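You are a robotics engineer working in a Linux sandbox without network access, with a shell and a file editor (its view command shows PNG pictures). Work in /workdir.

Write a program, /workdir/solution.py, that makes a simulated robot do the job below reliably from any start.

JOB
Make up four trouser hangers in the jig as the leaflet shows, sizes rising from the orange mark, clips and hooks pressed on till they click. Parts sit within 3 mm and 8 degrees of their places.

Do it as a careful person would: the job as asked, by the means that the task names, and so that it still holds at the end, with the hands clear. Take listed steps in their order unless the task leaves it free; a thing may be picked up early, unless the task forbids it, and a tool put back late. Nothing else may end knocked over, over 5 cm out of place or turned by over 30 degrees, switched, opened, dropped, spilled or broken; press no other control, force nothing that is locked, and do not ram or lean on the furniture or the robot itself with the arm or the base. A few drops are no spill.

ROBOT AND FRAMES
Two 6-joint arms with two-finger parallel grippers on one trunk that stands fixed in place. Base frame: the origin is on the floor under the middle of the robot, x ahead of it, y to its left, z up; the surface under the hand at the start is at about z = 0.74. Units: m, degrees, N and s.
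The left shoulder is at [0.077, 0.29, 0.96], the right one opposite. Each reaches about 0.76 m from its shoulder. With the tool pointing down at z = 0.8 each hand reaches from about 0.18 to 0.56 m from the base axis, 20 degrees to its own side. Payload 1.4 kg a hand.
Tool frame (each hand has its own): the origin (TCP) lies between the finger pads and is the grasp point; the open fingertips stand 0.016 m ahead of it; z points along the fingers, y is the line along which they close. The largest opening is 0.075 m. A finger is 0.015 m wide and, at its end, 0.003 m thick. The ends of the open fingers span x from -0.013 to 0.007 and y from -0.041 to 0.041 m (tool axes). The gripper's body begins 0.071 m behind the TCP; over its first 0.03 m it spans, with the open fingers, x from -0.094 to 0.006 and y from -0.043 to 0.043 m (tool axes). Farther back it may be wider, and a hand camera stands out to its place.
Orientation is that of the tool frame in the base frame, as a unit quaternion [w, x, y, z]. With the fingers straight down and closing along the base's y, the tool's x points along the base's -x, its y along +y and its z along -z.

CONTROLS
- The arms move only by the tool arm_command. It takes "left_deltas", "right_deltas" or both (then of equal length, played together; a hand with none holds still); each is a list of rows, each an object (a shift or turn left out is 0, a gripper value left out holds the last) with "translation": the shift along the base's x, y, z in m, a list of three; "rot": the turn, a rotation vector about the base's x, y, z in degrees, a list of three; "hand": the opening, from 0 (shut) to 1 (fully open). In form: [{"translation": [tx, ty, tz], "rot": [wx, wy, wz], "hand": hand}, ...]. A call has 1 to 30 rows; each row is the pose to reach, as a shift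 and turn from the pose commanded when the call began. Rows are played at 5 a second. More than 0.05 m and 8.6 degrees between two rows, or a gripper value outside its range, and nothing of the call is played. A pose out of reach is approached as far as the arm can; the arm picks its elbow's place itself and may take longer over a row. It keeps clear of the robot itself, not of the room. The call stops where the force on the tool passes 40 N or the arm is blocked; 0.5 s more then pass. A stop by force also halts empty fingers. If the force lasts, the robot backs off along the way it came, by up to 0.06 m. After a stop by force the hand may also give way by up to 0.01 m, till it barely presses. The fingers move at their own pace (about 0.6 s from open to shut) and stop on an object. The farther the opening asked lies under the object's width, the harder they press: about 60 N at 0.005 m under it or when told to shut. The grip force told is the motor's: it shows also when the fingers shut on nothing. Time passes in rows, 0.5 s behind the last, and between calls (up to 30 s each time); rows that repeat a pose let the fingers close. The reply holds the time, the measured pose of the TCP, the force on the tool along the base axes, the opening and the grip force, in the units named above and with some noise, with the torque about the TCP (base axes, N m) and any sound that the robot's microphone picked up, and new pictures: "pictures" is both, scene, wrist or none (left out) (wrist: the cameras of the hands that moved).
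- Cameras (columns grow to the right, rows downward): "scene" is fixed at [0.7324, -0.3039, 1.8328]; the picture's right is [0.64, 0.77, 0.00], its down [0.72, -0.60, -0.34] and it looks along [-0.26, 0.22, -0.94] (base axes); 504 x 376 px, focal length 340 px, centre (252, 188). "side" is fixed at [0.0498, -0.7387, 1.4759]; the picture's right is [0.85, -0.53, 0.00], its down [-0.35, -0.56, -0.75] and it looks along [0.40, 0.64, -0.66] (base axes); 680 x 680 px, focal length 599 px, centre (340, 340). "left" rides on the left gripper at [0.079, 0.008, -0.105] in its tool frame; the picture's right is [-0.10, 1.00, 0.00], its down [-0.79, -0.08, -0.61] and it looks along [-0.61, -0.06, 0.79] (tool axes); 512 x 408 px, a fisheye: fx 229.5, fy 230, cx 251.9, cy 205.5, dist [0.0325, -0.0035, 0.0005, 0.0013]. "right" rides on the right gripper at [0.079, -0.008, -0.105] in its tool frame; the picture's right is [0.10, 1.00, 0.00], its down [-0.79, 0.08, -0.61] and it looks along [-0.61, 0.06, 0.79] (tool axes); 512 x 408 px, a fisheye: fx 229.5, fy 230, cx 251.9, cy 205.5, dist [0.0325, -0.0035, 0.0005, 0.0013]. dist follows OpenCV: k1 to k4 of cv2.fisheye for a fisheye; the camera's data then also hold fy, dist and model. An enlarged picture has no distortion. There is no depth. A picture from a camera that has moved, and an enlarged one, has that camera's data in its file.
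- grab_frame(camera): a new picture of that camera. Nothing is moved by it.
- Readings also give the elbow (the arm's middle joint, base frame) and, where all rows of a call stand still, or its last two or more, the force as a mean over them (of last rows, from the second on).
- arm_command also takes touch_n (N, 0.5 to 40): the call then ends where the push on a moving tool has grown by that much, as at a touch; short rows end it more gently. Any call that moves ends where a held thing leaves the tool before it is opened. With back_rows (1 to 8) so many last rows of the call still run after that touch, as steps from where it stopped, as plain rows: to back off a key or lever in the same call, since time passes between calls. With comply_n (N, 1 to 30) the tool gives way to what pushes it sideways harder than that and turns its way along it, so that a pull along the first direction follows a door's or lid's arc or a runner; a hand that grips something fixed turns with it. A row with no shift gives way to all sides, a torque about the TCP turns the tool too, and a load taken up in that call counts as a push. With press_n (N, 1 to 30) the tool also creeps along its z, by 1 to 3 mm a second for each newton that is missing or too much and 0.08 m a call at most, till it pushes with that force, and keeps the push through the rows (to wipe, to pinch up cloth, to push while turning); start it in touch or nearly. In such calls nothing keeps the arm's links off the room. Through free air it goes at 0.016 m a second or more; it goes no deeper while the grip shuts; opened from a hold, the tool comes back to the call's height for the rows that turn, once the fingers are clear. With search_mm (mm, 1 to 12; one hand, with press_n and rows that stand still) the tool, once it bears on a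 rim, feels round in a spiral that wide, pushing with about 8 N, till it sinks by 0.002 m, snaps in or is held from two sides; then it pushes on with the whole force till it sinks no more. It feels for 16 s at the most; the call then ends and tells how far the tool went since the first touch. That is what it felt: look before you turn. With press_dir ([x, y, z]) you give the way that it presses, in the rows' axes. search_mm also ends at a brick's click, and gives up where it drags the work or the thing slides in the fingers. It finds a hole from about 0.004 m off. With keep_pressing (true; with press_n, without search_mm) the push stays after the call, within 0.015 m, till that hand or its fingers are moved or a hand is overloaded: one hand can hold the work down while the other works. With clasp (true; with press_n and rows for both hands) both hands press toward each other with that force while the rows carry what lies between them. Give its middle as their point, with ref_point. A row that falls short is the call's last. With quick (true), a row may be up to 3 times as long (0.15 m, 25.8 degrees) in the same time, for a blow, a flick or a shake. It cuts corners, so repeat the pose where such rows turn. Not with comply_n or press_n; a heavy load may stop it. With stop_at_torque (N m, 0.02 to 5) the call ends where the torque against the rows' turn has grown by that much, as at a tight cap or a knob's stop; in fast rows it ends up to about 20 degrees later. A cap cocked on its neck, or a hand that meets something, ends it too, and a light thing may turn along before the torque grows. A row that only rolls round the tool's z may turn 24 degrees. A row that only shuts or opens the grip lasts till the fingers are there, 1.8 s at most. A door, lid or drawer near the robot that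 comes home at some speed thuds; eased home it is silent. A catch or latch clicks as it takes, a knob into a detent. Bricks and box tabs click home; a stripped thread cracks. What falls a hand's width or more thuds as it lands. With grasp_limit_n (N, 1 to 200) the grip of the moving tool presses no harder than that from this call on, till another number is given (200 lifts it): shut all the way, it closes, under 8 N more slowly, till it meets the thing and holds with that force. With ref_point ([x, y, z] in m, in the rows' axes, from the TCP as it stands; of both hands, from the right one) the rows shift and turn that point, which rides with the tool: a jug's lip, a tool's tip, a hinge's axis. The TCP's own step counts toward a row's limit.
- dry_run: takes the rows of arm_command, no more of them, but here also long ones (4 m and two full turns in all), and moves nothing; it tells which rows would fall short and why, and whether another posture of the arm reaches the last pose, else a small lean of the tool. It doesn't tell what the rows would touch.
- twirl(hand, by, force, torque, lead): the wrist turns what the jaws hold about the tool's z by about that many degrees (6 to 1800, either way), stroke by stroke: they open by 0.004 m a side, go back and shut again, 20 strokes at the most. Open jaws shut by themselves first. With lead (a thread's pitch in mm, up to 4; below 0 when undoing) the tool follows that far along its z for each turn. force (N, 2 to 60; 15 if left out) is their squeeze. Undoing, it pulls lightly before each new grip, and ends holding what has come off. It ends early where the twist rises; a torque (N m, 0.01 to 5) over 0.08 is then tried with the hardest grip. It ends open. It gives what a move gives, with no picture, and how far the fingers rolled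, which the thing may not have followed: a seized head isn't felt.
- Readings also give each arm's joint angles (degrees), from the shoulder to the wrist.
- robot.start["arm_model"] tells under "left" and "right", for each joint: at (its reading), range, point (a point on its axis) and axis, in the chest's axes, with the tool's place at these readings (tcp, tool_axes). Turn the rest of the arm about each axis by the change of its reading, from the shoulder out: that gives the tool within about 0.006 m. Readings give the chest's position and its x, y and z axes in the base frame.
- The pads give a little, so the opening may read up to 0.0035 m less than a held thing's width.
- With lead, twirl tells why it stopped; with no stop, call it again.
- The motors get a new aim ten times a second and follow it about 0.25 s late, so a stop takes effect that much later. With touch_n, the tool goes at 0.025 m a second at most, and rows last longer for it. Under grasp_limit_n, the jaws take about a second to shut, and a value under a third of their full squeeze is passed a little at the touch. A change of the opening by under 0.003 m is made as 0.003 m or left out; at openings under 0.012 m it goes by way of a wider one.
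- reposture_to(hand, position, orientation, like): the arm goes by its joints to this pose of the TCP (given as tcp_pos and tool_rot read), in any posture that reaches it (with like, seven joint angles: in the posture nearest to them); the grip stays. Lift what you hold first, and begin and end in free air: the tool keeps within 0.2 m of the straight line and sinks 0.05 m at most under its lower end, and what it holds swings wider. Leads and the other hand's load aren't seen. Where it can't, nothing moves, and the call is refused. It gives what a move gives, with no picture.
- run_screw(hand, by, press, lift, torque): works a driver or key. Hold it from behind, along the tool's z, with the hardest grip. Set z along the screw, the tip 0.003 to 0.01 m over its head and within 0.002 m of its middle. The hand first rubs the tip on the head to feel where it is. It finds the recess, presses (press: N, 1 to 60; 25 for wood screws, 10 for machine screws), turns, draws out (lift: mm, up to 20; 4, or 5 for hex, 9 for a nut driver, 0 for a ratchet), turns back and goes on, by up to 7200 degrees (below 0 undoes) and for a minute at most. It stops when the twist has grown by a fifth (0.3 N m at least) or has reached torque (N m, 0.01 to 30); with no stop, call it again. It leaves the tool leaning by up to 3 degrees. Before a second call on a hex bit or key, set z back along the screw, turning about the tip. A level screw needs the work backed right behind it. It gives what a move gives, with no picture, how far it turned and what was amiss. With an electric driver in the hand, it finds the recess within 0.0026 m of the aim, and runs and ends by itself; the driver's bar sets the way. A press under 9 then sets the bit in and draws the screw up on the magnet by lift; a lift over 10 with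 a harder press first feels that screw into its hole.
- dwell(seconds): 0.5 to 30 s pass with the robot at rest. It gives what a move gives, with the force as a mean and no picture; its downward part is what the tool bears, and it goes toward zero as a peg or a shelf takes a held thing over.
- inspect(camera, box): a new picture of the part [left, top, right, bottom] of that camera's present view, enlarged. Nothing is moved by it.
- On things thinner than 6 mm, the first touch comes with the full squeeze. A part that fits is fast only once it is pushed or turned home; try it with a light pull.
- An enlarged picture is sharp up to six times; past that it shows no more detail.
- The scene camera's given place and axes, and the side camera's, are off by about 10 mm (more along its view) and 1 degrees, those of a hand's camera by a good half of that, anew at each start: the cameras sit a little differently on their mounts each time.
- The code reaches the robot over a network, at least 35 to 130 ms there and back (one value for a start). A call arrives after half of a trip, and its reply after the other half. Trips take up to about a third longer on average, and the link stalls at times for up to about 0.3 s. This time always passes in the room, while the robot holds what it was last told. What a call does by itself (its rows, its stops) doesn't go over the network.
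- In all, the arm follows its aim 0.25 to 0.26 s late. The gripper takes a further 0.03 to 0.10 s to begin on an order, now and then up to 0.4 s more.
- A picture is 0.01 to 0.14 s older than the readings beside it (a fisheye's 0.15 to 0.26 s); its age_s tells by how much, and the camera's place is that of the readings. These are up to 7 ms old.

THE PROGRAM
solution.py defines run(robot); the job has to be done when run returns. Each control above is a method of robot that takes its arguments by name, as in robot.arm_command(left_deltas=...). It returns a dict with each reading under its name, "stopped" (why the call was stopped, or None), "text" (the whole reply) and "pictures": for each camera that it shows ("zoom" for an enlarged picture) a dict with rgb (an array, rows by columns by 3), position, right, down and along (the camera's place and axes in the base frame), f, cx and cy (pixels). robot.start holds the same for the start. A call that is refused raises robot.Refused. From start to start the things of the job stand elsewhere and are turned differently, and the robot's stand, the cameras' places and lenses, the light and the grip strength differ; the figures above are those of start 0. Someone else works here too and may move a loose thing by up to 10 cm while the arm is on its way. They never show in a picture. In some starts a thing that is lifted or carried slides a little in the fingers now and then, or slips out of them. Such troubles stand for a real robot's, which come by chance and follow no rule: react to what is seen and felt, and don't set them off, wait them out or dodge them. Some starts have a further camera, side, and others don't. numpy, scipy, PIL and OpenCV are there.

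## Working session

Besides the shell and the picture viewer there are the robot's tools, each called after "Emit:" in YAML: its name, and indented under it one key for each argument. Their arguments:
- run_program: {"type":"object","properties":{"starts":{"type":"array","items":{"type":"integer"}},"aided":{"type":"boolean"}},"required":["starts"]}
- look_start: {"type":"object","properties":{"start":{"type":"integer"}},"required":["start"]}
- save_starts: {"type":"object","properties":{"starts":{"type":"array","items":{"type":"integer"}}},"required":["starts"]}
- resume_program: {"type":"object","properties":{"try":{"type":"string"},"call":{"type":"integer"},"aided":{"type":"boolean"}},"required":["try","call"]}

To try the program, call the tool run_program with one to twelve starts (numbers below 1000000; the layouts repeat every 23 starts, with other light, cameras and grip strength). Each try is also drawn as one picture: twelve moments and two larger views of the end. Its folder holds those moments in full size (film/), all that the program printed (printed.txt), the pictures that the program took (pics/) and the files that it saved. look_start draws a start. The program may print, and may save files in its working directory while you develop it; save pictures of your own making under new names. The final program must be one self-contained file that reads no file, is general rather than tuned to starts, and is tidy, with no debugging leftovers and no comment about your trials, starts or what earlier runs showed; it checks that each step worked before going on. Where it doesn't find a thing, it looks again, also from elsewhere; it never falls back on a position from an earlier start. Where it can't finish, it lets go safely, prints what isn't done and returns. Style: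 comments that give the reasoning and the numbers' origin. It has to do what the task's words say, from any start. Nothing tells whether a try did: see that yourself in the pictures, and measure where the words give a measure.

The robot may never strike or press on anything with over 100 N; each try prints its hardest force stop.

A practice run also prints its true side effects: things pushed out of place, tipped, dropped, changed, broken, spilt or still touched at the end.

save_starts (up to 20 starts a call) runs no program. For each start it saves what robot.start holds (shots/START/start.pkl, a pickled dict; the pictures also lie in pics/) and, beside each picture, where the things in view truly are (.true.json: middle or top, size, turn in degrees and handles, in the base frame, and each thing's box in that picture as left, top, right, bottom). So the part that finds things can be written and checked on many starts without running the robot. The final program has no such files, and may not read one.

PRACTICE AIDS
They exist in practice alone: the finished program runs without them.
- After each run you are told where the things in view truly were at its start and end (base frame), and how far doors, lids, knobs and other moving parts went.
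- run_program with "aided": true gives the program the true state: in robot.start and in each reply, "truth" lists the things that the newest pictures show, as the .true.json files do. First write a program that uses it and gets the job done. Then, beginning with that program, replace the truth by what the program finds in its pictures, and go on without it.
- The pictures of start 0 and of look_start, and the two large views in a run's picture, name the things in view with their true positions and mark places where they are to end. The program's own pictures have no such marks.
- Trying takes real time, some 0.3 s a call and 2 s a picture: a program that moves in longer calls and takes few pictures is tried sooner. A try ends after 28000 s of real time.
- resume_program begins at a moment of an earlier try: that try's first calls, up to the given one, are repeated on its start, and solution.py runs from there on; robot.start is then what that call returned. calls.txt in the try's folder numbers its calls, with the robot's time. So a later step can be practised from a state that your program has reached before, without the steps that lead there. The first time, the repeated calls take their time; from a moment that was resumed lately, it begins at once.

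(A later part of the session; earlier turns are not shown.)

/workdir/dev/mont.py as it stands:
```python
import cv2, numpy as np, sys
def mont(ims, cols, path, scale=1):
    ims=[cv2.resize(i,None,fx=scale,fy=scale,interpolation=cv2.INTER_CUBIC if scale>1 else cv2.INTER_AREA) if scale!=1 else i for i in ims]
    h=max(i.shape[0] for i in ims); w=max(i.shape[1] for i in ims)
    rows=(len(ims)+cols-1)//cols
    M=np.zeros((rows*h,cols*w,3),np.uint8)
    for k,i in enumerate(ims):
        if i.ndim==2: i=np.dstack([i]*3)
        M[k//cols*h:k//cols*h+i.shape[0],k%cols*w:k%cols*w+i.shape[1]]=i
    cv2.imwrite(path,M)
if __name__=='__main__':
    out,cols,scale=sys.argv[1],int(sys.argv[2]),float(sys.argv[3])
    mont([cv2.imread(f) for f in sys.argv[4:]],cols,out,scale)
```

View /workdir/view/a.png

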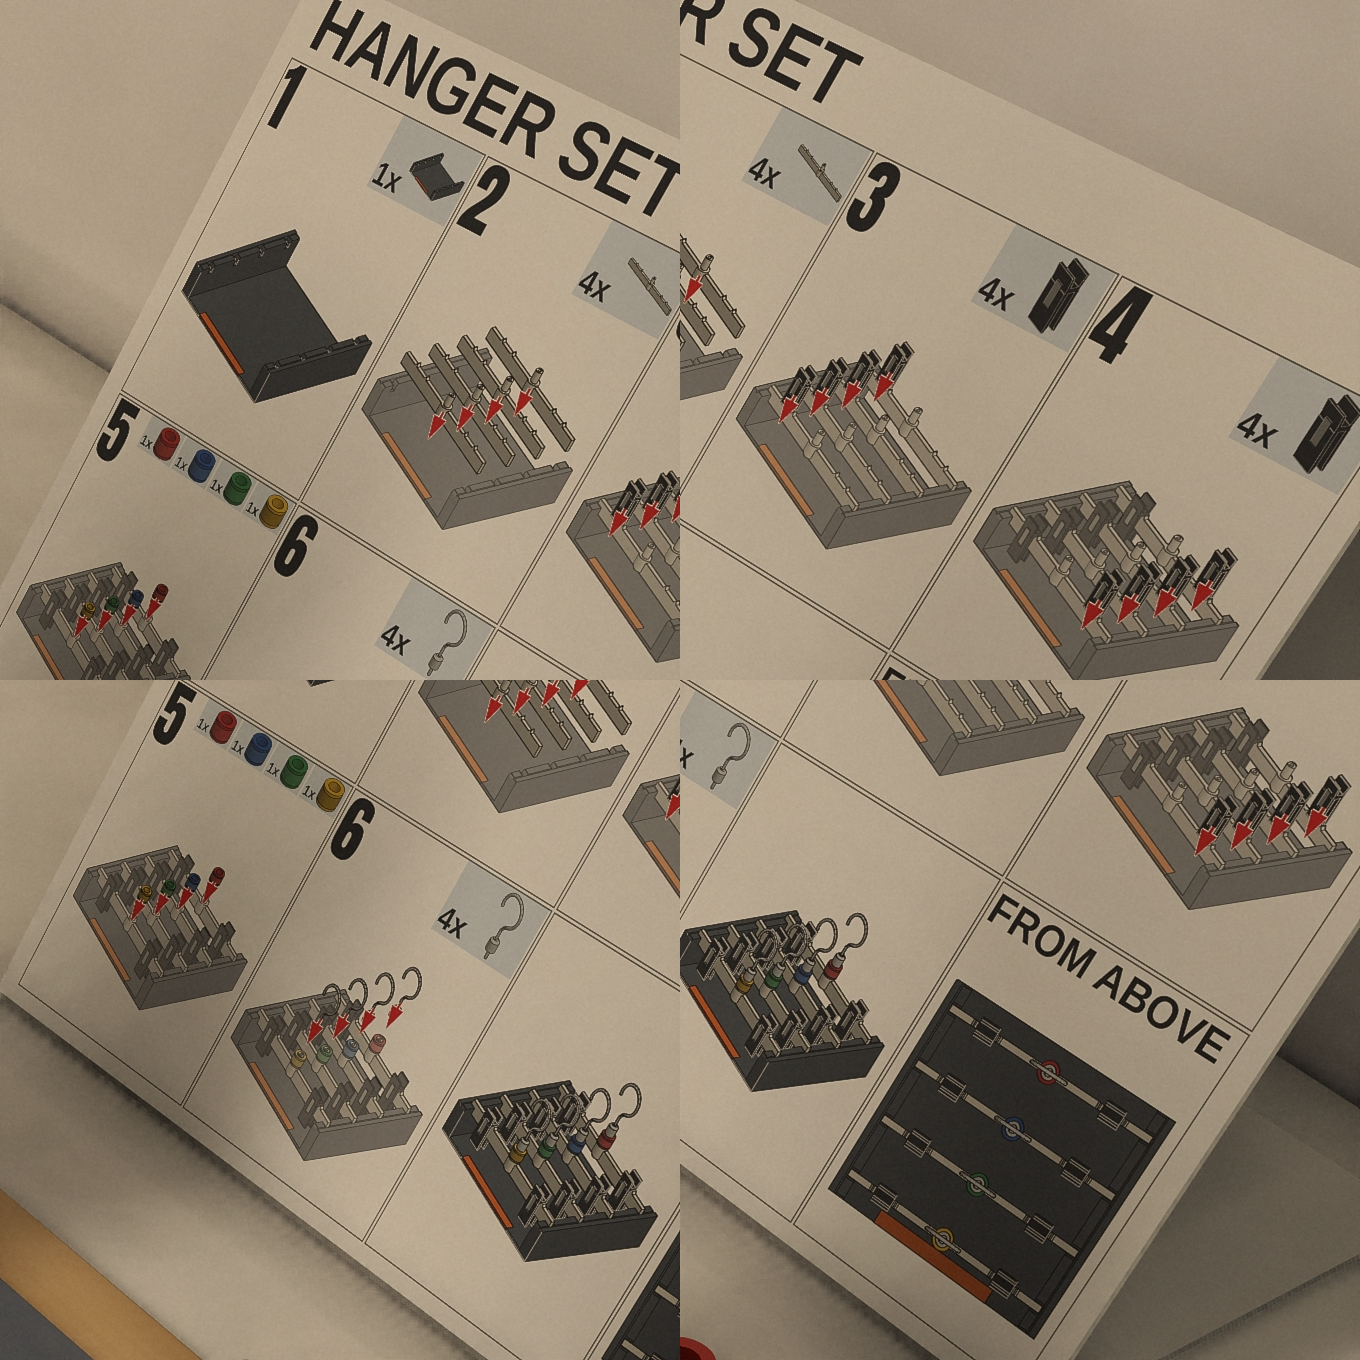

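View /workdir/view/b.png

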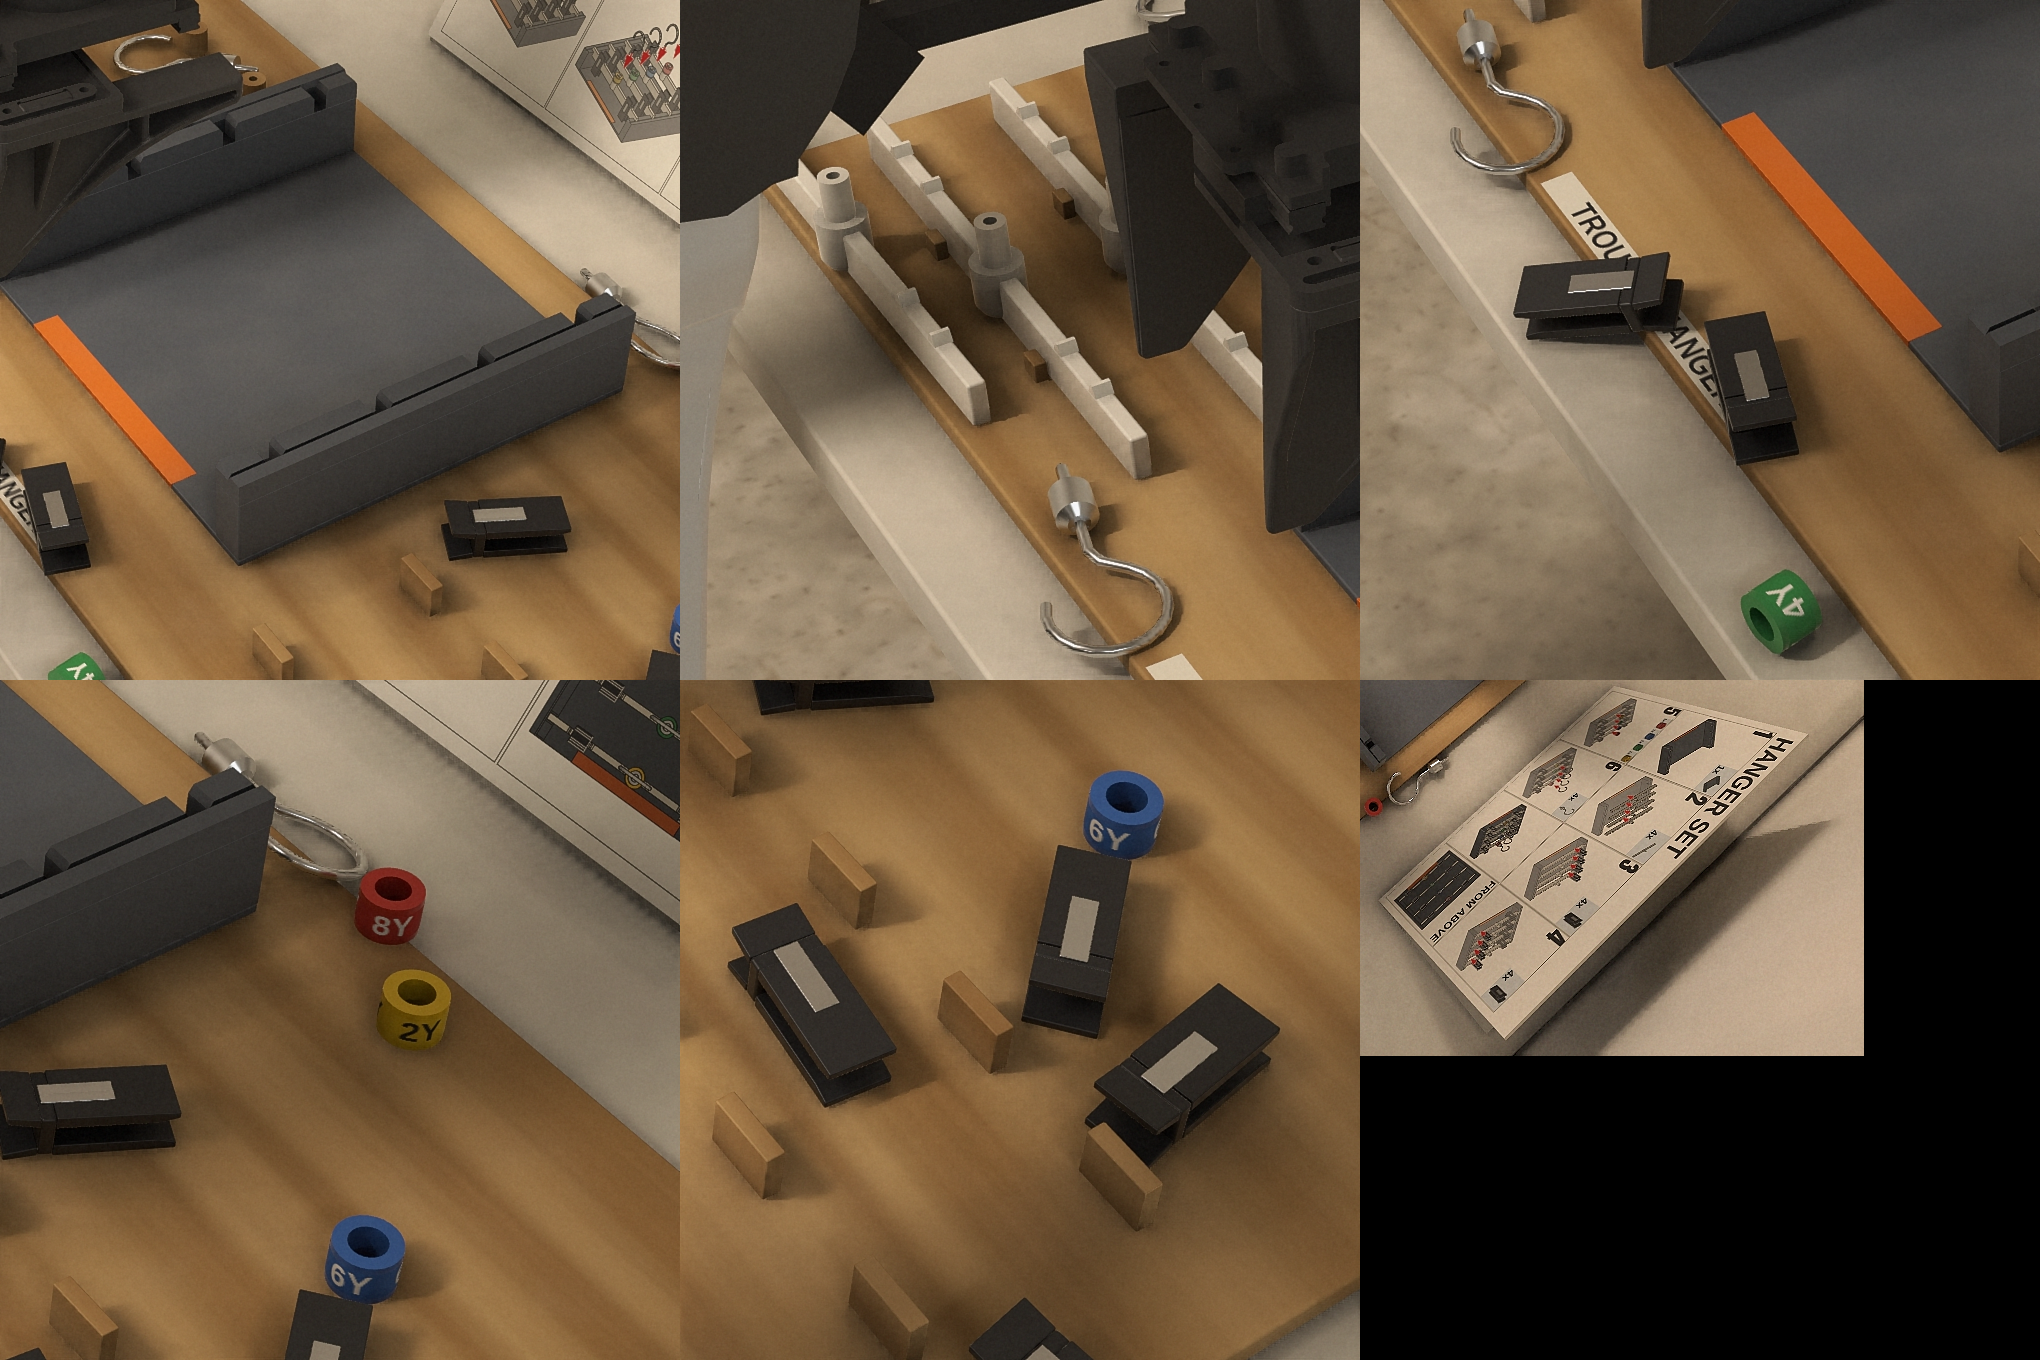

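View /workdir/view/c.png

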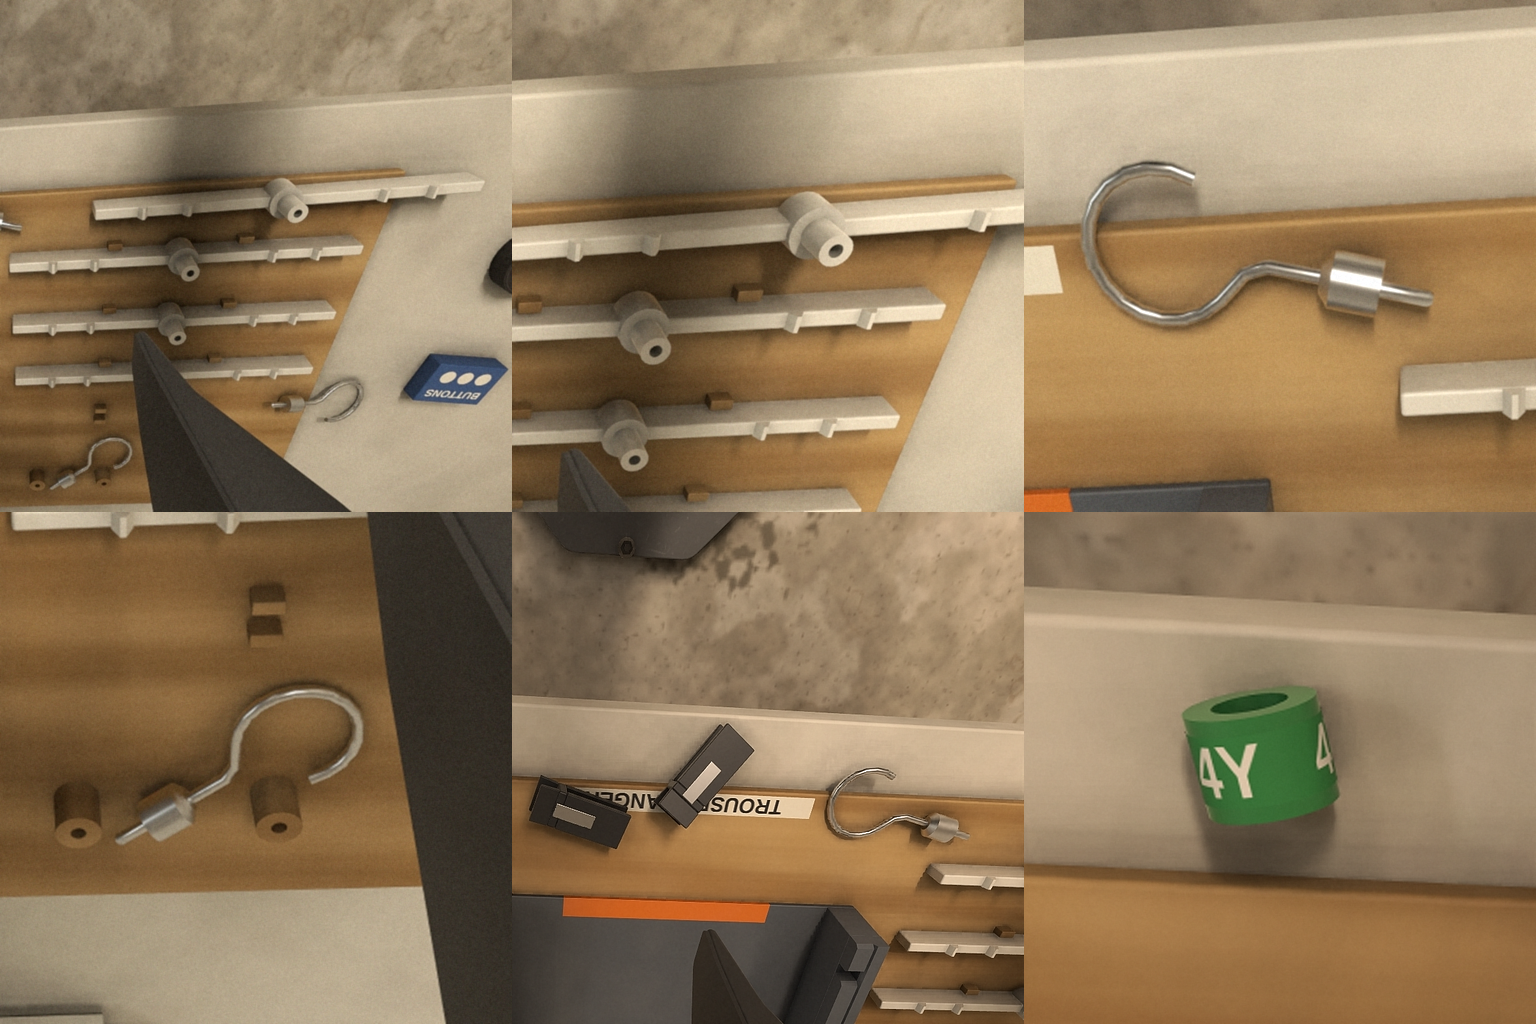

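```bash
cd /workdir; cat > dev/truth.py <<'E'
import json,glob,numpy as np
def things(s):
    out={}
    for f in glob.glob(f'/workdir/shots/{s}/pics/*.true.json'):
        for t in json.load(open(f))['things']:
            out[(t['name'],tuple(t.get('centre',t.get('top',[]))))]=t
    return [out[k] for k in sorted(out)]
if __name__=='__main__':
    names=set()
    for s in list(range(26))+[46]:
        T=things(s)
        for t in T: names.add((t['name'],tuple(t['size']),tuple(t.keys())))
        def f(t): c=t['centre']; return '(%d,%d,%d y%d t%d)'%(c[0]*1000,c[1]*1000,c[2]*1000,t['yaw'],t['tilt'])
        print(s,'B',' '.join(f(t) for t in T if 'bar' in t['name']))
        print('  H',' '.join(f(t) for t in T if 'hook' in t['name']))
        print('  M',' '.join(t['name'][0]+f(t) for t in T if 'marker' in t['name']))
    print(names)
E
python3 dev/truth.py
```

```text
0 B (348,313,768 y91 t0) (385,255,768 y-90 t0) (437,255,768 y-90 t0) (489,255,768 y-90 t0)
  H (349,99,755 y-13 t95) (609,203,755 y-144 t95)
  M b(564,-311,757 y-67 t0) g(318,-187,750 y100 t90) r(679,-193,757 y-35 t0) y(651,-236,757 y93 t0)
1 B (404,458,768 y-91 t0) (489,405,768 y-90 t0) (541,405,768 y-90 t0) (720,340,750 y-92 t90)
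  H (339,488,752 y-95 t104) (671,501,751 y-46 t90)
  M b(531,-113,757 y-173 t0) g(370,17,757 y178 t0) r(644,-201,757 y48 t0) y(564,-175,757 y-172 t0)
2 B (385,305,768 y-90 t0) (489,305,768 y-90 t0) (541,305,768 y-90 t0) (719,244,750 y86 t90)
  H (421,322,755 y16 t95) (680,424,751 y-62 t84)
  M b(360,-192,757 y8 t0) g(528,-323,757 y-86 t0) r(641,-205,757 y115 t0) y(540,-278,757 y50 t0)
3 B (285,355,768 y-90 t0) (337,355,768 y-90 t0) (389,355,768 y-90 t0) (466,436,768 y-91 t0)
  H (549,414,755 y58 t95) (579,334,752 y133 t102)
  M b(553,-202,757 y-155 t0) g(284,24,757 y126 t0) r(318,-224,757 y-140 t0) y(252,-88,757 y90 t0)
4 B (254,186,750 y78 t90) (387,255,768 y-90 t0) (439,255,768 y-90 t0) (491,255,768 y-90 t0)
  H (343,340,756 y-47 t91) (640,317,749 y-11 t88)
  M b(321,-221,757 y-115 t0) g(443,-210,757 y-117 t0) r(324,-276,757 y-162 t0) y(431,-326,757 y54 t0)
5 B (192,187,768 y-86 t0) (235,205,768 y-90 t0) (287,205,768 y-90 t0) (391,205,768 y-90 t0)
  H (341,303,755 y-158 t95) (489,315,755 y-59 t95)
  M b(195,-415,757 y1 t0) g(549,-453,750 y-92 t90) r(362,-390,757 y73 t0) y(300,-440,757 y36 t0)
6 B (230,255,759 y90 t0) (285,255,768 y-90 t0) (389,255,768 y-90 t0) (441,255,768 y-90 t0)
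  H (478,133,755 y-50 t95) (586,141,749 y-164 t86)
  M b(347,-453,757 y135 t0) g(262,-72,757 y76 t0) r(357,-240,757 y67 t0) y(259,-343,757 y-11 t0)
7 B (235,205,768 y-90 t0) (287,205,768 y-90 t0) (339,205,768 y-90 t0) (391,205,768 y-90 t0)
  H (530,-11,752 y41 t102) (538,288,749 y-33 t87)
  M b(522,-361,757 y99 t0) g(401,-275,757 y-13 t0) r(196,-283,757 y154 t0) y(468,-387,757 y-118 t0)
8 B (300,346,768 y91 t0) (335,355,768 y-90 t0) (439,355,768 y-90 t0) (525,376,768 y-95 t0)
  H (610,266,755 y0 t95) (638,350,750 y-106 t85)
  M b(502,-153,757 y-179 t0) g(539,-375,753 y-131 t38) r(609,-315,757 y-158 t0) y(270,-334,750 y-78 t90)
9 B (235,305,768 y-90 t0) (287,305,768 y-90 t0) (339,305,768 y-90 t0) (391,305,768 y-90 t0)
  H (444,334,755 y-150 t95) (502,386,755 y171 t95)
  M b(550,-310,750 y84 t90) g(518,-383,757 y39 t0) r(524,13,757 y-133 t0) y(406,-200,757 y-110 t0)
10 B (294,245,768 y76 t0) (439,305,768 y-90 t0) (491,305,768 y-90 t0) (627,309,768 y83 t0)
  H (548,222,755 y-78 t95) (640,-2,752 y103 t103)
  M b(533,-307,757 y-120 t0) g(332,-110,757 y35 t0) r(350,-262,757 y-88 t0) y(279,-98,752 y25 t30)
11 B (285,305,768 y-90 t0) (337,305,768 y-90 t0) (389,305,768 y-90 t0) (441,305,768 y-90 t0)
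  H (229,288,749 y133 t87) (575,269,751 y-148 t89)
  M b(341,-282,757 y177 t0) g(576,-42,757 y-105 t0) r(529,-217,757 y-122 t0) y(437,-391,757 y5 t0)
12 B (335,355,768 y-90 t0) (387,355,768 y-90 t0) (439,355,768 y-90 t0) (640,234,759 y-90 t0)
  H (565,240,755 y-95 t95) (581,464,755 y-32 t95)
  M b(566,-341,757 y-169 t0) g(361,-100,757 y106 t0) r(460,-239,757 y108 t0) y(609,-341,757 y-119 t0)
13 B (303,113,750 y86 t90) (385,305,768 y-90 t0) (437,305,768 y-90 t0) (489,305,768 y-90 t0)
  H (659,363,755 y-110 t95) (686,433,750 y34 t95)
  M b(651,-273,757 y176 t0) g(534,-292,757 y31 t0) r(549,-188,757 y7 t0) y(516,-346,757 y127 t0)
14 B (295,236,768 y92 t0) (387,305,768 y-90 t0) (439,305,768 y-90 t0) (491,305,768 y-90 t0)
  H (568,429,754 y-127 t97) (581,371,755 y-60 t95)
  M b(387,-233,757 y-32 t0) g(476,-244,757 y-45 t0) r(402,-179,757 y52 t0) y(500,-293,757 y-53 t0)
15 B (254,147,750 y77 t90) (387,205,768 y-90 t0) (439,205,768 y-90 t0) (491,205,768 y-90 t0)
  H (343,134,758 y139 t88) (623,340,752 y164 t103)
  M b(400,-385,757 y-48 t0) g(620,-320,757 y81 t0) r(640,-265,753 y168 t38) y(382,-497,757 y89 t0)
16 B (266,266,768 y96 t0) (389,305,768 y-90 t0) (441,305,768 y-90 t0) (599,315,750 y88 t97)
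  H (333,199,755 y-51 t95) (521,177,755 y-102 t95)
  M b(546,-236,757 y34 t0) g(579,-154,757 y112 t0) r(454,-158,757 y-164 t0) y(327,-195,757 y-99 t0)
17 B (335,305,768 y-90 t0) (387,305,768 y-90 t0) (439,305,768 y-90 t0) (500,288,769 y-81 t0)
  H (594,426,754 y87 t96) (635,238,753 y159 t100)
  M b(419,-139,757 y1 t0) g(361,-324,757 y98 t0) r(381,-159,757 y-112 t0) y(337,-383,757 y120 t0)
18 B (246,266,750 y90 t90) (335,305,768 y-90 t0) (387,305,768 y-90 t0) (491,305,768 y-90 t0)
  H (445,235,755 y-47 t95) (613,253,755 y-32 t95)
  M b(606,-299,757 y12 t0) g(307,-274,757 y-125 t0) r(368,-401,757 y141 t0) y(572,-368,757 y-74 t0)
19 B (198,384,750 y94 t90) (285,305,768 y-90 t0) (389,305,768 y-90 t0) (441,305,768 y-90 t0)
  H (506,419,755 y136 t95) (587,279,750 y-140 t85)
  M b(570,-295,757 y88 t0) g(489,-348,757 y16 t0) r(429,-210,757 y-19 t0) y(424,-354,757 y95 t0)
20 B (330,159,759 y-88 t0) (437,255,768 y-90 t0) (489,255,768 y-90 t0) (541,255,768 y-90 t0)
  H (581,201,755 y147 t95) (673,194,754 y-152 t94)
  M b(548,-475,752 y-116 t32) g(703,-33,750 y91 t90) r(655,-463,757 y169 t0) y(556,-296,757 y-35 t0)
21 B (335,255,768 y-90 t0) (387,255,768 y-90 t0) (439,255,768 y-90 t0) (491,255,768 y-90 t0)
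  H (608,286,755 y34 t95) (641,346,750 y-143 t86)
  M b(305,-304,757 y-164 t0) g(471,-474,753 y-39 t32) r(628,-70,757 y101 t0) y(566,-323,757 y-68 t0)
22 B (291,314,768 y93 t0) (387,255,768 y-90 t0) (439,255,768 y-90 t0) (526,334,768 y84 t0)
  H (492,141,755 y12 t95) (555,181,755 y-48 t95)
  M b(548,-475,753 y146 t36) g(498,-284,757 y92 t0) r(601,-276,757 y-25 t0) y(629,-45,757 y-179 t0)
23 B (348,313,768 y91 t0) (385,255,768 y-90 t0) (437,255,768 y-90 t0) (489,255,768 y-90 t0)
  H (349,99,755 y-13 t95) (609,203,755 y-144 t95)
  M b(564,-311,757 y-67 t0) g(318,-187,750 y100 t90) r(679,-193,757 y-35 t0) y(651,-236,757 y93 t0)
24 B (404,458,768 y-91 t0) (489,405,768 y-90 t0) (541,405,768 y-90 t0) (720,341,750 y-91 t90)
  H (339,488,752 y-95 t104) (671,501,751 y-46 t90)
  M b(531,-113,757 y-173 t0) g(370,17,757 y178 t0) r(644,-201,757 y48 t0) y(564,-175,757 y-172 t0)
25 B (385,305,768 y-90 t0) (489,305,768 y-90 t0) (541,305,768 y-90 t0) (719,244,750 y86 t90)
  H (421,322,755 y16 t95) (680,424,751 y-62 t84)
  M b(360,-192,757 y8 t0) g(528,-323,757 y-86 t0) r(641,-205,757 y115 t0) y(540,-278,757 y50 t0)
46 B (348,313,768 y91 t0) (385,255,768 y-90 t0) (437,255,768 y-90 t0) (489,255,768 y-90 t0)
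  H (349,99,755 y-13 t95) (609,203,755 y-144 t95)
  M b(564,-311,757 y-67 t0) g(318,-187,750 y100 t90) r(679,-193,757 y-35 t0) y(651,-236,757 y93 t0)
{('trouser clip', (0.022, 0.019, 0.056), ('name', 'centre', 'size', 'yaw', 'tilt', 'foot_top_z')), ('yellow size marker', (0.022, 0.022, 0.016), ('name', 'centre', 'size', 'yaw', 'tilt', 'foot_top_z')), ('hanger bar', (0.24, 0.02, 0.038), ('name', 'centre', 'size', 'yaw', 'tilt', 'foot_top_z', 'box')), ('green size marker', (0.022, 0.022, 0.016), ('name', 'centre', 'size', 'yaw', 'tilt', 'foot_top_z')), ('green size marker', (0.022, 0.022, 0.016), ('name', 'centre', 'size', 'yaw', 'tilt', 'foot_top_z', 'box')), ('blue size marker', (0.022, 0.022, 0.016), ('name', 'centre', 'size', 'yaw', 'tilt', 'foot_top_z', 'box')), ('swivel hook', (0.045, 0.015, 0.094), ('name', 'centre', 'size', 'yaw', 'tilt', 'foot_top_z', 'box')), ('red size marker', (0.022, 0.022, 0.016), ('name', 'centre', 'size', 'yaw', 'tilt', 'foot_top_z', 'box')), ('swivel hook', (0.045, 0.015, 0.094), ('name', 'centre', 'size', 'yaw', 'tilt', 'foot_top_z')), ('red size marker', (0.022, 0.022, 0.016), ('name', 'centre', 'size', 'yaw', 'tilt', 'foot_top_z')), ('blue size marker', (0.022, 0.022, 0.016), ('name', 'centre', 'size', 'yaw', 'tilt', 'foot_top_z')), ('trouser clip', (0.022, 0.019, 0.056), ('name', 'centre', 'size', 'yaw', 'tilt', 'foot_top_z', 'box')), ('yellow size marker', (0.022, 0.022, 0.016), ('name', 'centre', 'size', 'yaw', 'tilt', 'foot_top_z', 'box'))}
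```

```bash
cd /workdir; python3 -c "
import pickle,numpy as np,sys
sys.path.insert(0,'dev')
from truth import things
for s in list(range(26))+[46]:
    d=pickle.load(open(f'shots/{s}/start.pkl','rb'))
    P=d['pictures']
    print(s,'sc',P['scene']['position'].round(2),P['scene']['f'],P['scene']['rgb'].shape[:2],'sd',P['side']['position'].round(2),P['side']['f'],'L',P['left']['f'],P['left']['cx'],P['right']['f'],d['chest position'][2],np.round(d['left_tcp_pos'],2))
for s in range(23):
    def f(t): c=t['centre']; return '(%d,%d,%d y%d t%d)'%(c[0]*1000,c[1]*1000,c[2]*1000,t['yaw'],t['tilt'])
    print(s,' '.join(f(t) for t in things(s) if 'clip' in t['name'] and not(87<=t['tilt']<=89 and np.hypot(t['centre'][0]-.06,t['centre'][1]+.3)<.53)))
"; which gcc g++ cc clang; python3 -c "help('modules')" 2>/dev/null | tr -s ' \n' ' ' | tr ' ' '\n' | grep -v '^_' | grep -i -E 'numba|torch|mujoco|matplotlib|sklearn|skimage|jax|pyflakes|black'; python3 --version; python3 dev/mont.py view/a.png 4 1 shots/{1,2,3,4,5,6,7,8,9,10,11,12}/pics/000_scene.png
```

```text
0 sc [ 0.73 -0.3   1.83] 340.4 (376, 504) sd [ 0.05 -0.74  1.48] 598.9 L 229.5 251.9 229.5 0.9601 [0.3  0.14 1.  ]
1 sc [0.26 0.04 1.88] 442.2 (376, 504) sd [ 0.47 -0.58  1.63] 700.1 L 229.5 251.9 229.5 0.9601 [0.32 0.23 1.03]
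2 sc [0.1  0.14 1.86] 454.7 (376, 504) sd [ 0.82 -0.71  1.47] 657.2 L 229.5 251.9 229.5 0.96 [0.29 0.16 1.03]
3 sc [0.69 0.11 1.79] 471.8 (376, 504) sd [ 0.13 -0.66  1.44] 691.6 L 229.5 251.9 229.5 0.9601 [0.31 0.24 1.03]
4 sc [0.21 0.12 1.85] 372.8 (376, 504) sd [-0.14  0.63  1.91] 934.1 L 229.5 251.9 229.5 0.9602 [0.31 0.13 0.98]
5 sc [-0.13 -0.37  2.13] 516.5 (376, 504) sd [-0.05 -0.76  1.49] 669.8 L 229.5 251.9 229.5 0.9601 [0.3  0.15 0.98]
6 sc [0.65 0.06 1.8 ] 497.7 (376, 504) sd [ 0.11 -0.7   1.58] 686.9 L 229.5 251.9 229.5 0.9601 [0.26 0.09 1.03]
7 sc [ 0.16 -0.25  1.85] 382.3 (376, 504) sd [ 0.03 -0.86  1.41] 668.2 L 229.5 251.9 229.5 0.9601 [0.31 0.11 0.98]
8 sc [0.   0.01 1.8 ] 480.4 (376, 504) sd [0.71 0.48 1.7 ] 677.0 L 229.5 251.9 229.5 0.9601 [0.3  0.45 0.98]
9 sc [ 0.05 -0.02  1.86] 466.4 (376, 504) sd [ 0.69 -0.8   1.86] 878.1 L 229.5 251.9 229.5 0.96 [0.3  0.26 0.98]
10 sc [ 0.24 -0.07  1.87] 438.9 (376, 504) sd [ 0.73 -0.7   1.47] 740.9 L 229.5 251.9 229.5 0.9602 [0.32 0.23 1.  ]
11 sc [ 0.2  -0.05  1.85] 418.9 (376, 504) sd [ 0.69 -0.9   1.76] 934.1 L 229.5 251.9 229.5 0.9601 [0.3  0.26 0.98]
12 sc [ 0.22 -0.01  1.88] 426.0 (376, 504) sd [ 0.58 -0.64  1.55] 682.5 L 229.5 251.9 229.5 0.96 [0.28 0.28 0.98]
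13 sc [0.09 0.12 1.84] 425.9 (376, 504) sd [0.11 1.01 1.76] 934.1 L 229.5 251.9 229.5 0.96 [0.31 0.13 0.98]
14 sc [0.62 0.11 1.86] 423.5 (376, 504) sd [ 0.15 -1.07  1.59] 934.1 L 229.5 251.9 229.5 0.96 [0.28 0.18 1.  ]
15 sc [0.   0.02 1.83] 506.7 (376, 504) sd [ 0.51 -0.81  1.51] 685.1 L 229.5 251.9 229.5 0.9598 [0.26 0.46 1.02]
16 sc [0.19 0.27 1.84] 360.6 (376, 504) sd [ 0.67 -0.89  1.84] 853.3 L 229.5 251.9 229.5 0.9601 [0.29 0.16 1.  ]
17 sc [ 0.06 -0.13  1.79] 448.6 (376, 504) sd [ 0.69 -0.66  1.48] 676.2 L 229.5 251.9 229.5 0.9598 [0.36 0.22 0.98]
18 sc [0.04 0.33 2.11] 516.5 (376, 504) sd [ 0.71 -0.47  1.63] 623.8 L 229.5 251.9 229.5 0.9601 [0.3  0.14 1.  ]
19 sc [0.66 0.1  1.8 ] 490.9 (376, 504) sd [-0.04  0.37  2.13] 934.1 L 229.5 251.9 229.5 0.9599 [0.29 0.16 0.98]
20 sc [ 0.27 -0.17  1.88] 460.2 (376, 504) sd [ 0.73 -0.51  1.72] 612.4 L 229.5 251.9 229.5 0.96 [0.36 0.21 0.98]
21 sc [ 0.62 -0.12  2.21] 516.5 (376, 504) sd [-0.06  0.64  1.93] 934.1 L 229.5 251.9 229.5 0.9599 [0.31 0.11 0.98]
22 sc [ 0.17 -0.27  1.86] 438.4 (376, 504) sd [ 0.78 -0.77  1.4 ] 709.8 L 229.5 251.9 229.5 0.9599 [0.29 0.16 0.98]
23 sc [ 0.16 -0.28  1.84] 446.5 (376, 504) sd [ 0.08 -0.97  1.8 ] 901.9 L 229.5 251.9 229.5 0.9599 [0.33 0.22 0.98]
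24 sc [ 0.03 -0.06  2.17] 516.5 (376, 504) sd [0.02 1.06 1.7 ] 923.5 L 229.5 251.9 229.5 0.9601 [0.27 0.19 1.03]
25 sc [ 0.27 -0.05  1.91] 458.2 (376, 504) sd [ 0.66 -0.97  1.81] 929.8 L 229.5 251.9 229.5 0.9599 [0.32 0.23 1.03]
46 sc [0.29 0.02 1.9 ] 375.1 (376, 504) sd [ 0.84 -0.62  1.61] 620.2 L 229.5 251.9 229.5 0.9598 [0.3  0.15 1.02]
0 (331,-29,755 y53 t78) (651,-463,757 y-43 t89)
1 (664,-304,757 y-39 t89) (664,-131,757 y70 t89)
2 (339,-302,757 y-107 t105) (628,-296,758 y-54 t88) (683,-83,757 y81 t105)
3 (231,-238,755 y127 t78)
4 (598,-374,758 y171 t88)
5 (544,-278,755 y-66 t78)
6 (231,-418,755 y133 t79)
7 (181,-355,755 y-41 t98) (540,-172,755 y-45 t79)
8 (288,-35,757 y-94 t106) (325,165,758 y60 t88) (611,-148,758 y178 t88)
9 (179,-6,754 y161 t83)
10 (289,-162,757 y-59 t104)
11 
12 (286,-121,756 y-73 t103) (622,-96,758 y175 t88)
13 (671,-404,757 y114 t89)
14 (275,-118,754 y41 t80) (596,-369,758 y-91 t88) (618,-174,758 y-10 t88) (620,-243,758 y-80 t88)
15 
16 (223,-103,753 y106 t78)
17 (625,-94,758 y-164 t88)
18 (608,-142,758 y-7 t88)
19 
20 (629,-202,758 y-31 t88)
21 
22 (283,-402,756 y45 t78) (627,-402,757 y93 t89)
mujoco
Python 3.13.15which: no gcc in (/usr/local/sbin:/usr/local/bin:/usr/sbin:/usr/bin:/sbin:/bin)
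which: no g++ in (/usr/local/sbin:/usr/local/bin:/usr/sbin:/usr/bin:/sbin:/bin)
which: no cc in (/usr/local/sbin:/usr/local/bin:/usr/sbin:/usr/bin:/sbin:/bin)
which: no clang in (/usr/local/sbin:/usr/local/bin:/usr/sbin:/usr/bin:/sbin:/bin)
```

View /workdir/view/a.png

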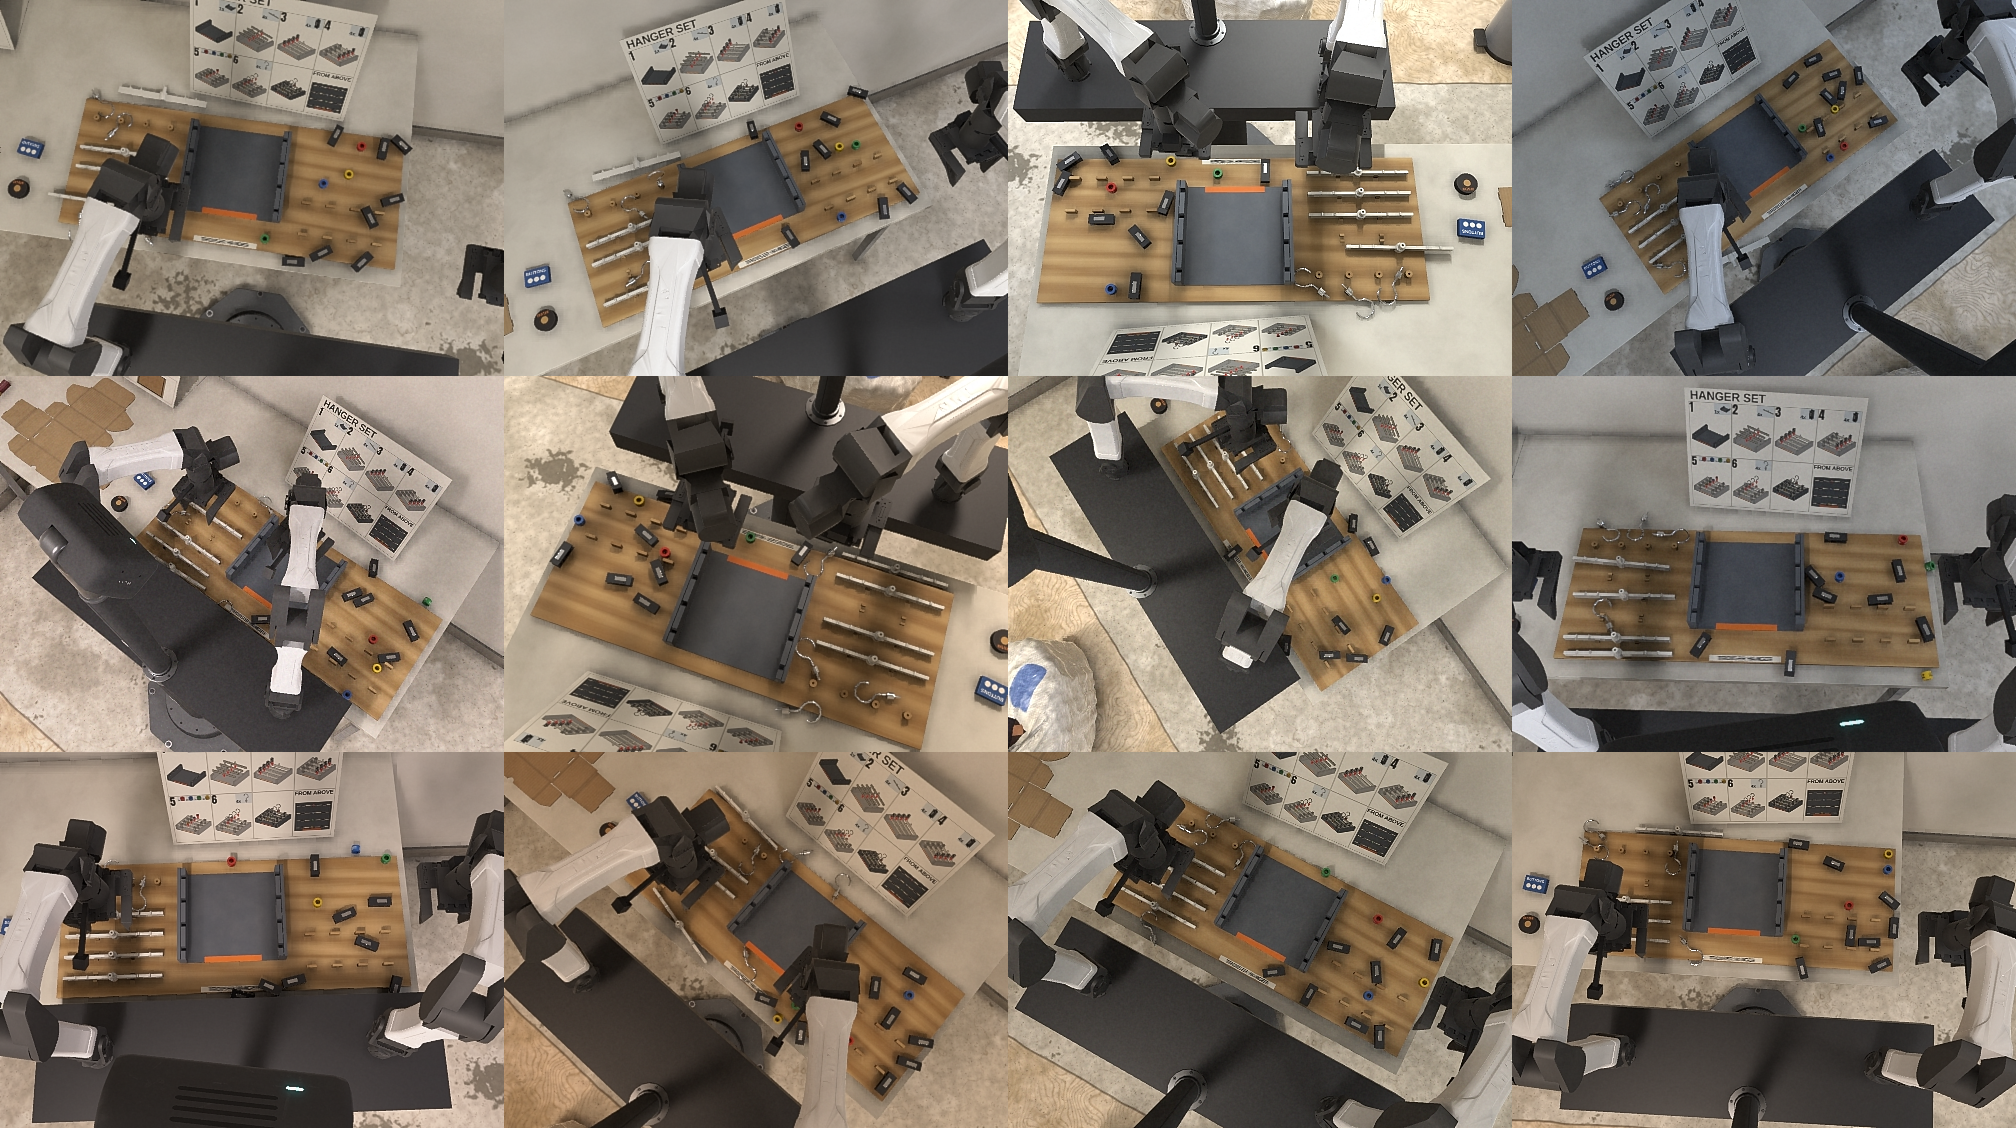

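```bash
cd /workdir; python3 -c "
import pickle,numpy as np
from scipy.spatial.transform import Rotation as R
np.set_printoptions(precision=4,suppress=True,linewidth=150)
# bring the arm model back to all-zero readings
for side in ('left','right'):
  acc=[]
  for s in range(0,26):
    m=pickle.load(open(f'shots/{s}/start.pkl','rb'))['arm_model'][side]
    P=np.array(m['point']);A=np.array(m['axis']);tcp=np.array(m['tcp']);T=np.array(m['tool_axes'])
    for j in range(7):
        if j==2: continue
        r=R.from_rotvec(-A[j]/np.linalg.norm(A[j])*np.radians(m['at'][j]))
        for k in range(j+1,7):
            P[k]=P[j]+r.apply(P[k]-P[j]);A[k]=r.apply(A[k])
        tcp=P[j]+r.apply(tcp-P[j]);T=r.apply(T)
    acc.append(np.vstack([P,A,tcp,T]))
  print(side);print(np.hstack([np.mean(acc,0),np.std(acc,0)]))
for s in range(26):
    d=pickle.load(open(f'shots/{s}/start.pkl','rb')); print(s,d['right_tcp_pos'],d['right_joint angles'],d['left_joint angles'])
" | cut -c1-170 | head -52
```

```text
left
[[ 0.06    0.3    -0.0409  0.      0.      0.    ]
 [ 0.08    0.3    -0.      0.      0.      0.    ]
 [ 0.08    0.3    -0.      0.      0.      0.    ]
 [ 0.08    0.3     0.264   0.      0.      0.    ]
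 [ 0.02    0.3     0.509   0.0001  0.      0.0001]
 [-0.0195  0.3     0.583   0.0001  0.      0.0001]
 [ 0.02    0.2647  0.583   0.0001  0.      0.0001]
 [ 0.      0.     -1.      0.      0.      0.    ]
 [ 0.      1.      0.      0.0001  0.      0.    ]
 [ 0.      0.      0.      0.      0.      0.    ]
 [ 0.      1.      0.      0.0001  0.      0.    ]
 [ 0.      1.      0.      0.0001  0.      0.    ]
 [-1.      0.     -0.      0.      0.0001  0.0001]
 [ 0.      1.     -0.      0.0001  0.      0.0001]
 [ 0.064   0.1337  0.583   0.0001  0.      0.0001]
 [ 1.     -0.      0.      0.      0.0001  0.0001]
 [ 0.      0.      1.      0.0001  0.0001  0.    ]
 [-0.     -1.      0.      0.0001  0.      0.0001]]
right
[[ 0.06   -0.3    -0.0409  0.      0.      0.    ]
 [ 0.08   -0.3    -0.      0.      0.      0.    ]
 [ 0.08   -0.3    -0.      0.      0.      0.    ]
 [ 0.08   -0.3     0.264   0.      0.      0.    ]
 [ 0.02   -0.3     0.509   0.0001  0.      0.0001]
 [-0.0195 -0.3     0.583   0.0001  0.      0.0001]
 [ 0.02   -0.2647  0.583   0.0001  0.      0.0001]
 [ 0.      0.      1.      0.      0.      0.    ]
 [ 0.      1.      0.      0.      0.      0.    ]
 [ 0.      0.      0.      0.      0.      0.    ]
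 [ 0.      1.     -0.      0.      0.      0.    ]
 [ 0.      1.     -0.      0.      0.      0.    ]
 [ 1.     -0.     -0.      0.      0.      0.0001]
 [ 0.      1.     -0.      0.0001  0.      0.0001]
 [ 0.064  -0.1337  0.583   0.0001  0.      0.0001]
 [ 1.     -0.     -0.      0.      0.0001  0.0001]
 [-0.     -0.     -1.      0.0001  0.0001  0.    ]
 [ 0.      1.     -0.      0.0001  0.      0.0001]]
0 [0.3126, -0.1176, 0.9788] [31.4, 16.5, 0.0, 85.9, 77.4, 89.6, 31.4] [29.0, 12.5, 0.0, 85.2, 82.7, 90.2, 28.8]
1 [0.2981, -0.4036, 0.9788] [-19.9, 5.9, 0.0, 98.7, 75.1, 90.6, -19.4] [12.8, 9.7, 0.0, 82.4, 87.6, 90.2, 12.7]
2 [0.2857, -0.4214, 0.9771] [-24.0, 5.2, 0.0, 99.9, 75.1, 90.5, -23.9] [26.3, 8.4, 0.0, 83.7, 87.9, 89.8, 26.1]
3 [0.2728, -0.0272, 0.9784] [46.8, 22.8, 0.0, 77.5, 79.6, 90.1, 46.6] [10.7, 6.9, 0.0, 86.0, 87.1, 89.9, 10.6]
4 [0.27, -0.448, 1.0083] [-30.0, 4.7, 0.0, 93.2, 81.7, 90.4, -29.8] [29.8, 13.5, 0.0, 89.7, 76.5, 89.8, 29.7]
5 [0.3101, -0.1243, 1.002] [30.7, 15.6, 0.0, 81.7, 82.5, 89.8, 30.6] [27.9, 10.3, 0.0, 93.6, 76.2, 89.8, 27.8]
6 [0.3078, -0.1291, 0.9787] [30.5, 14.7, 0.0, 88.2, 77.3, 90.2, 30.3] [40.6, 10.8, 0.0, 81.7, 87.4, 89.8, 40.5]
7 [0.3086, -0.129, 0.9786] [30.4, 14.6, 0.0, 88.4, 77.0, 90.1, 30.2] [32.3, 17.8, 0.0, 84.2, 78.0, 89.8, 32.1]
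8 [0.3151, -0.3478, 0.9752] [-8.8, 6.8, 0.0, 98.5, 74.7, 90.5, -8.7] [-27.2, 11.3, 0.0, 92.5, 76.1, 90.2, -27.0]
9 [0.2935, -0.4107, 0.9779] [-21.5, 5.6, 0.0, 99.2, 75.0, 90.6, -21.3] [8.9, 3.6, 0.0, 101.3, 75.4, 89.9, 8.8]
10 [0.3175, -0.1045, 0.9787] [33.0, 19.2, 0.0, 82.4, 78.3, 90.0, 32.8] [13.1, 9.3, 0.0, 89.1, 81.4, 90.2, 13.0]
11 [0.3003, -0.3922, 0.9768] [-17.8, 6.0, 0.0, 99.1, 75.1, 90.4, -17.8] [8.2, 2.8, 0.0, 102.1, 75.1, 89.7, 8.1]
12 [0.3015, -0.3895, 0.9777] [-17.1, 6.0, 0.0, 98.8, 75.3, 90.6, -17.0] [4.5, -1.8, 0.0, 106.7, 74.7, 89.8, 4.3]
13 [0.277, -0.4424, 0.9773] [-28.4, 5.4, 0.0, 99.6, 74.9, 90.4, -28.3] [29.8, 13.5, 0.0, 89.7, 76.7, 90.2, 29.7]
```

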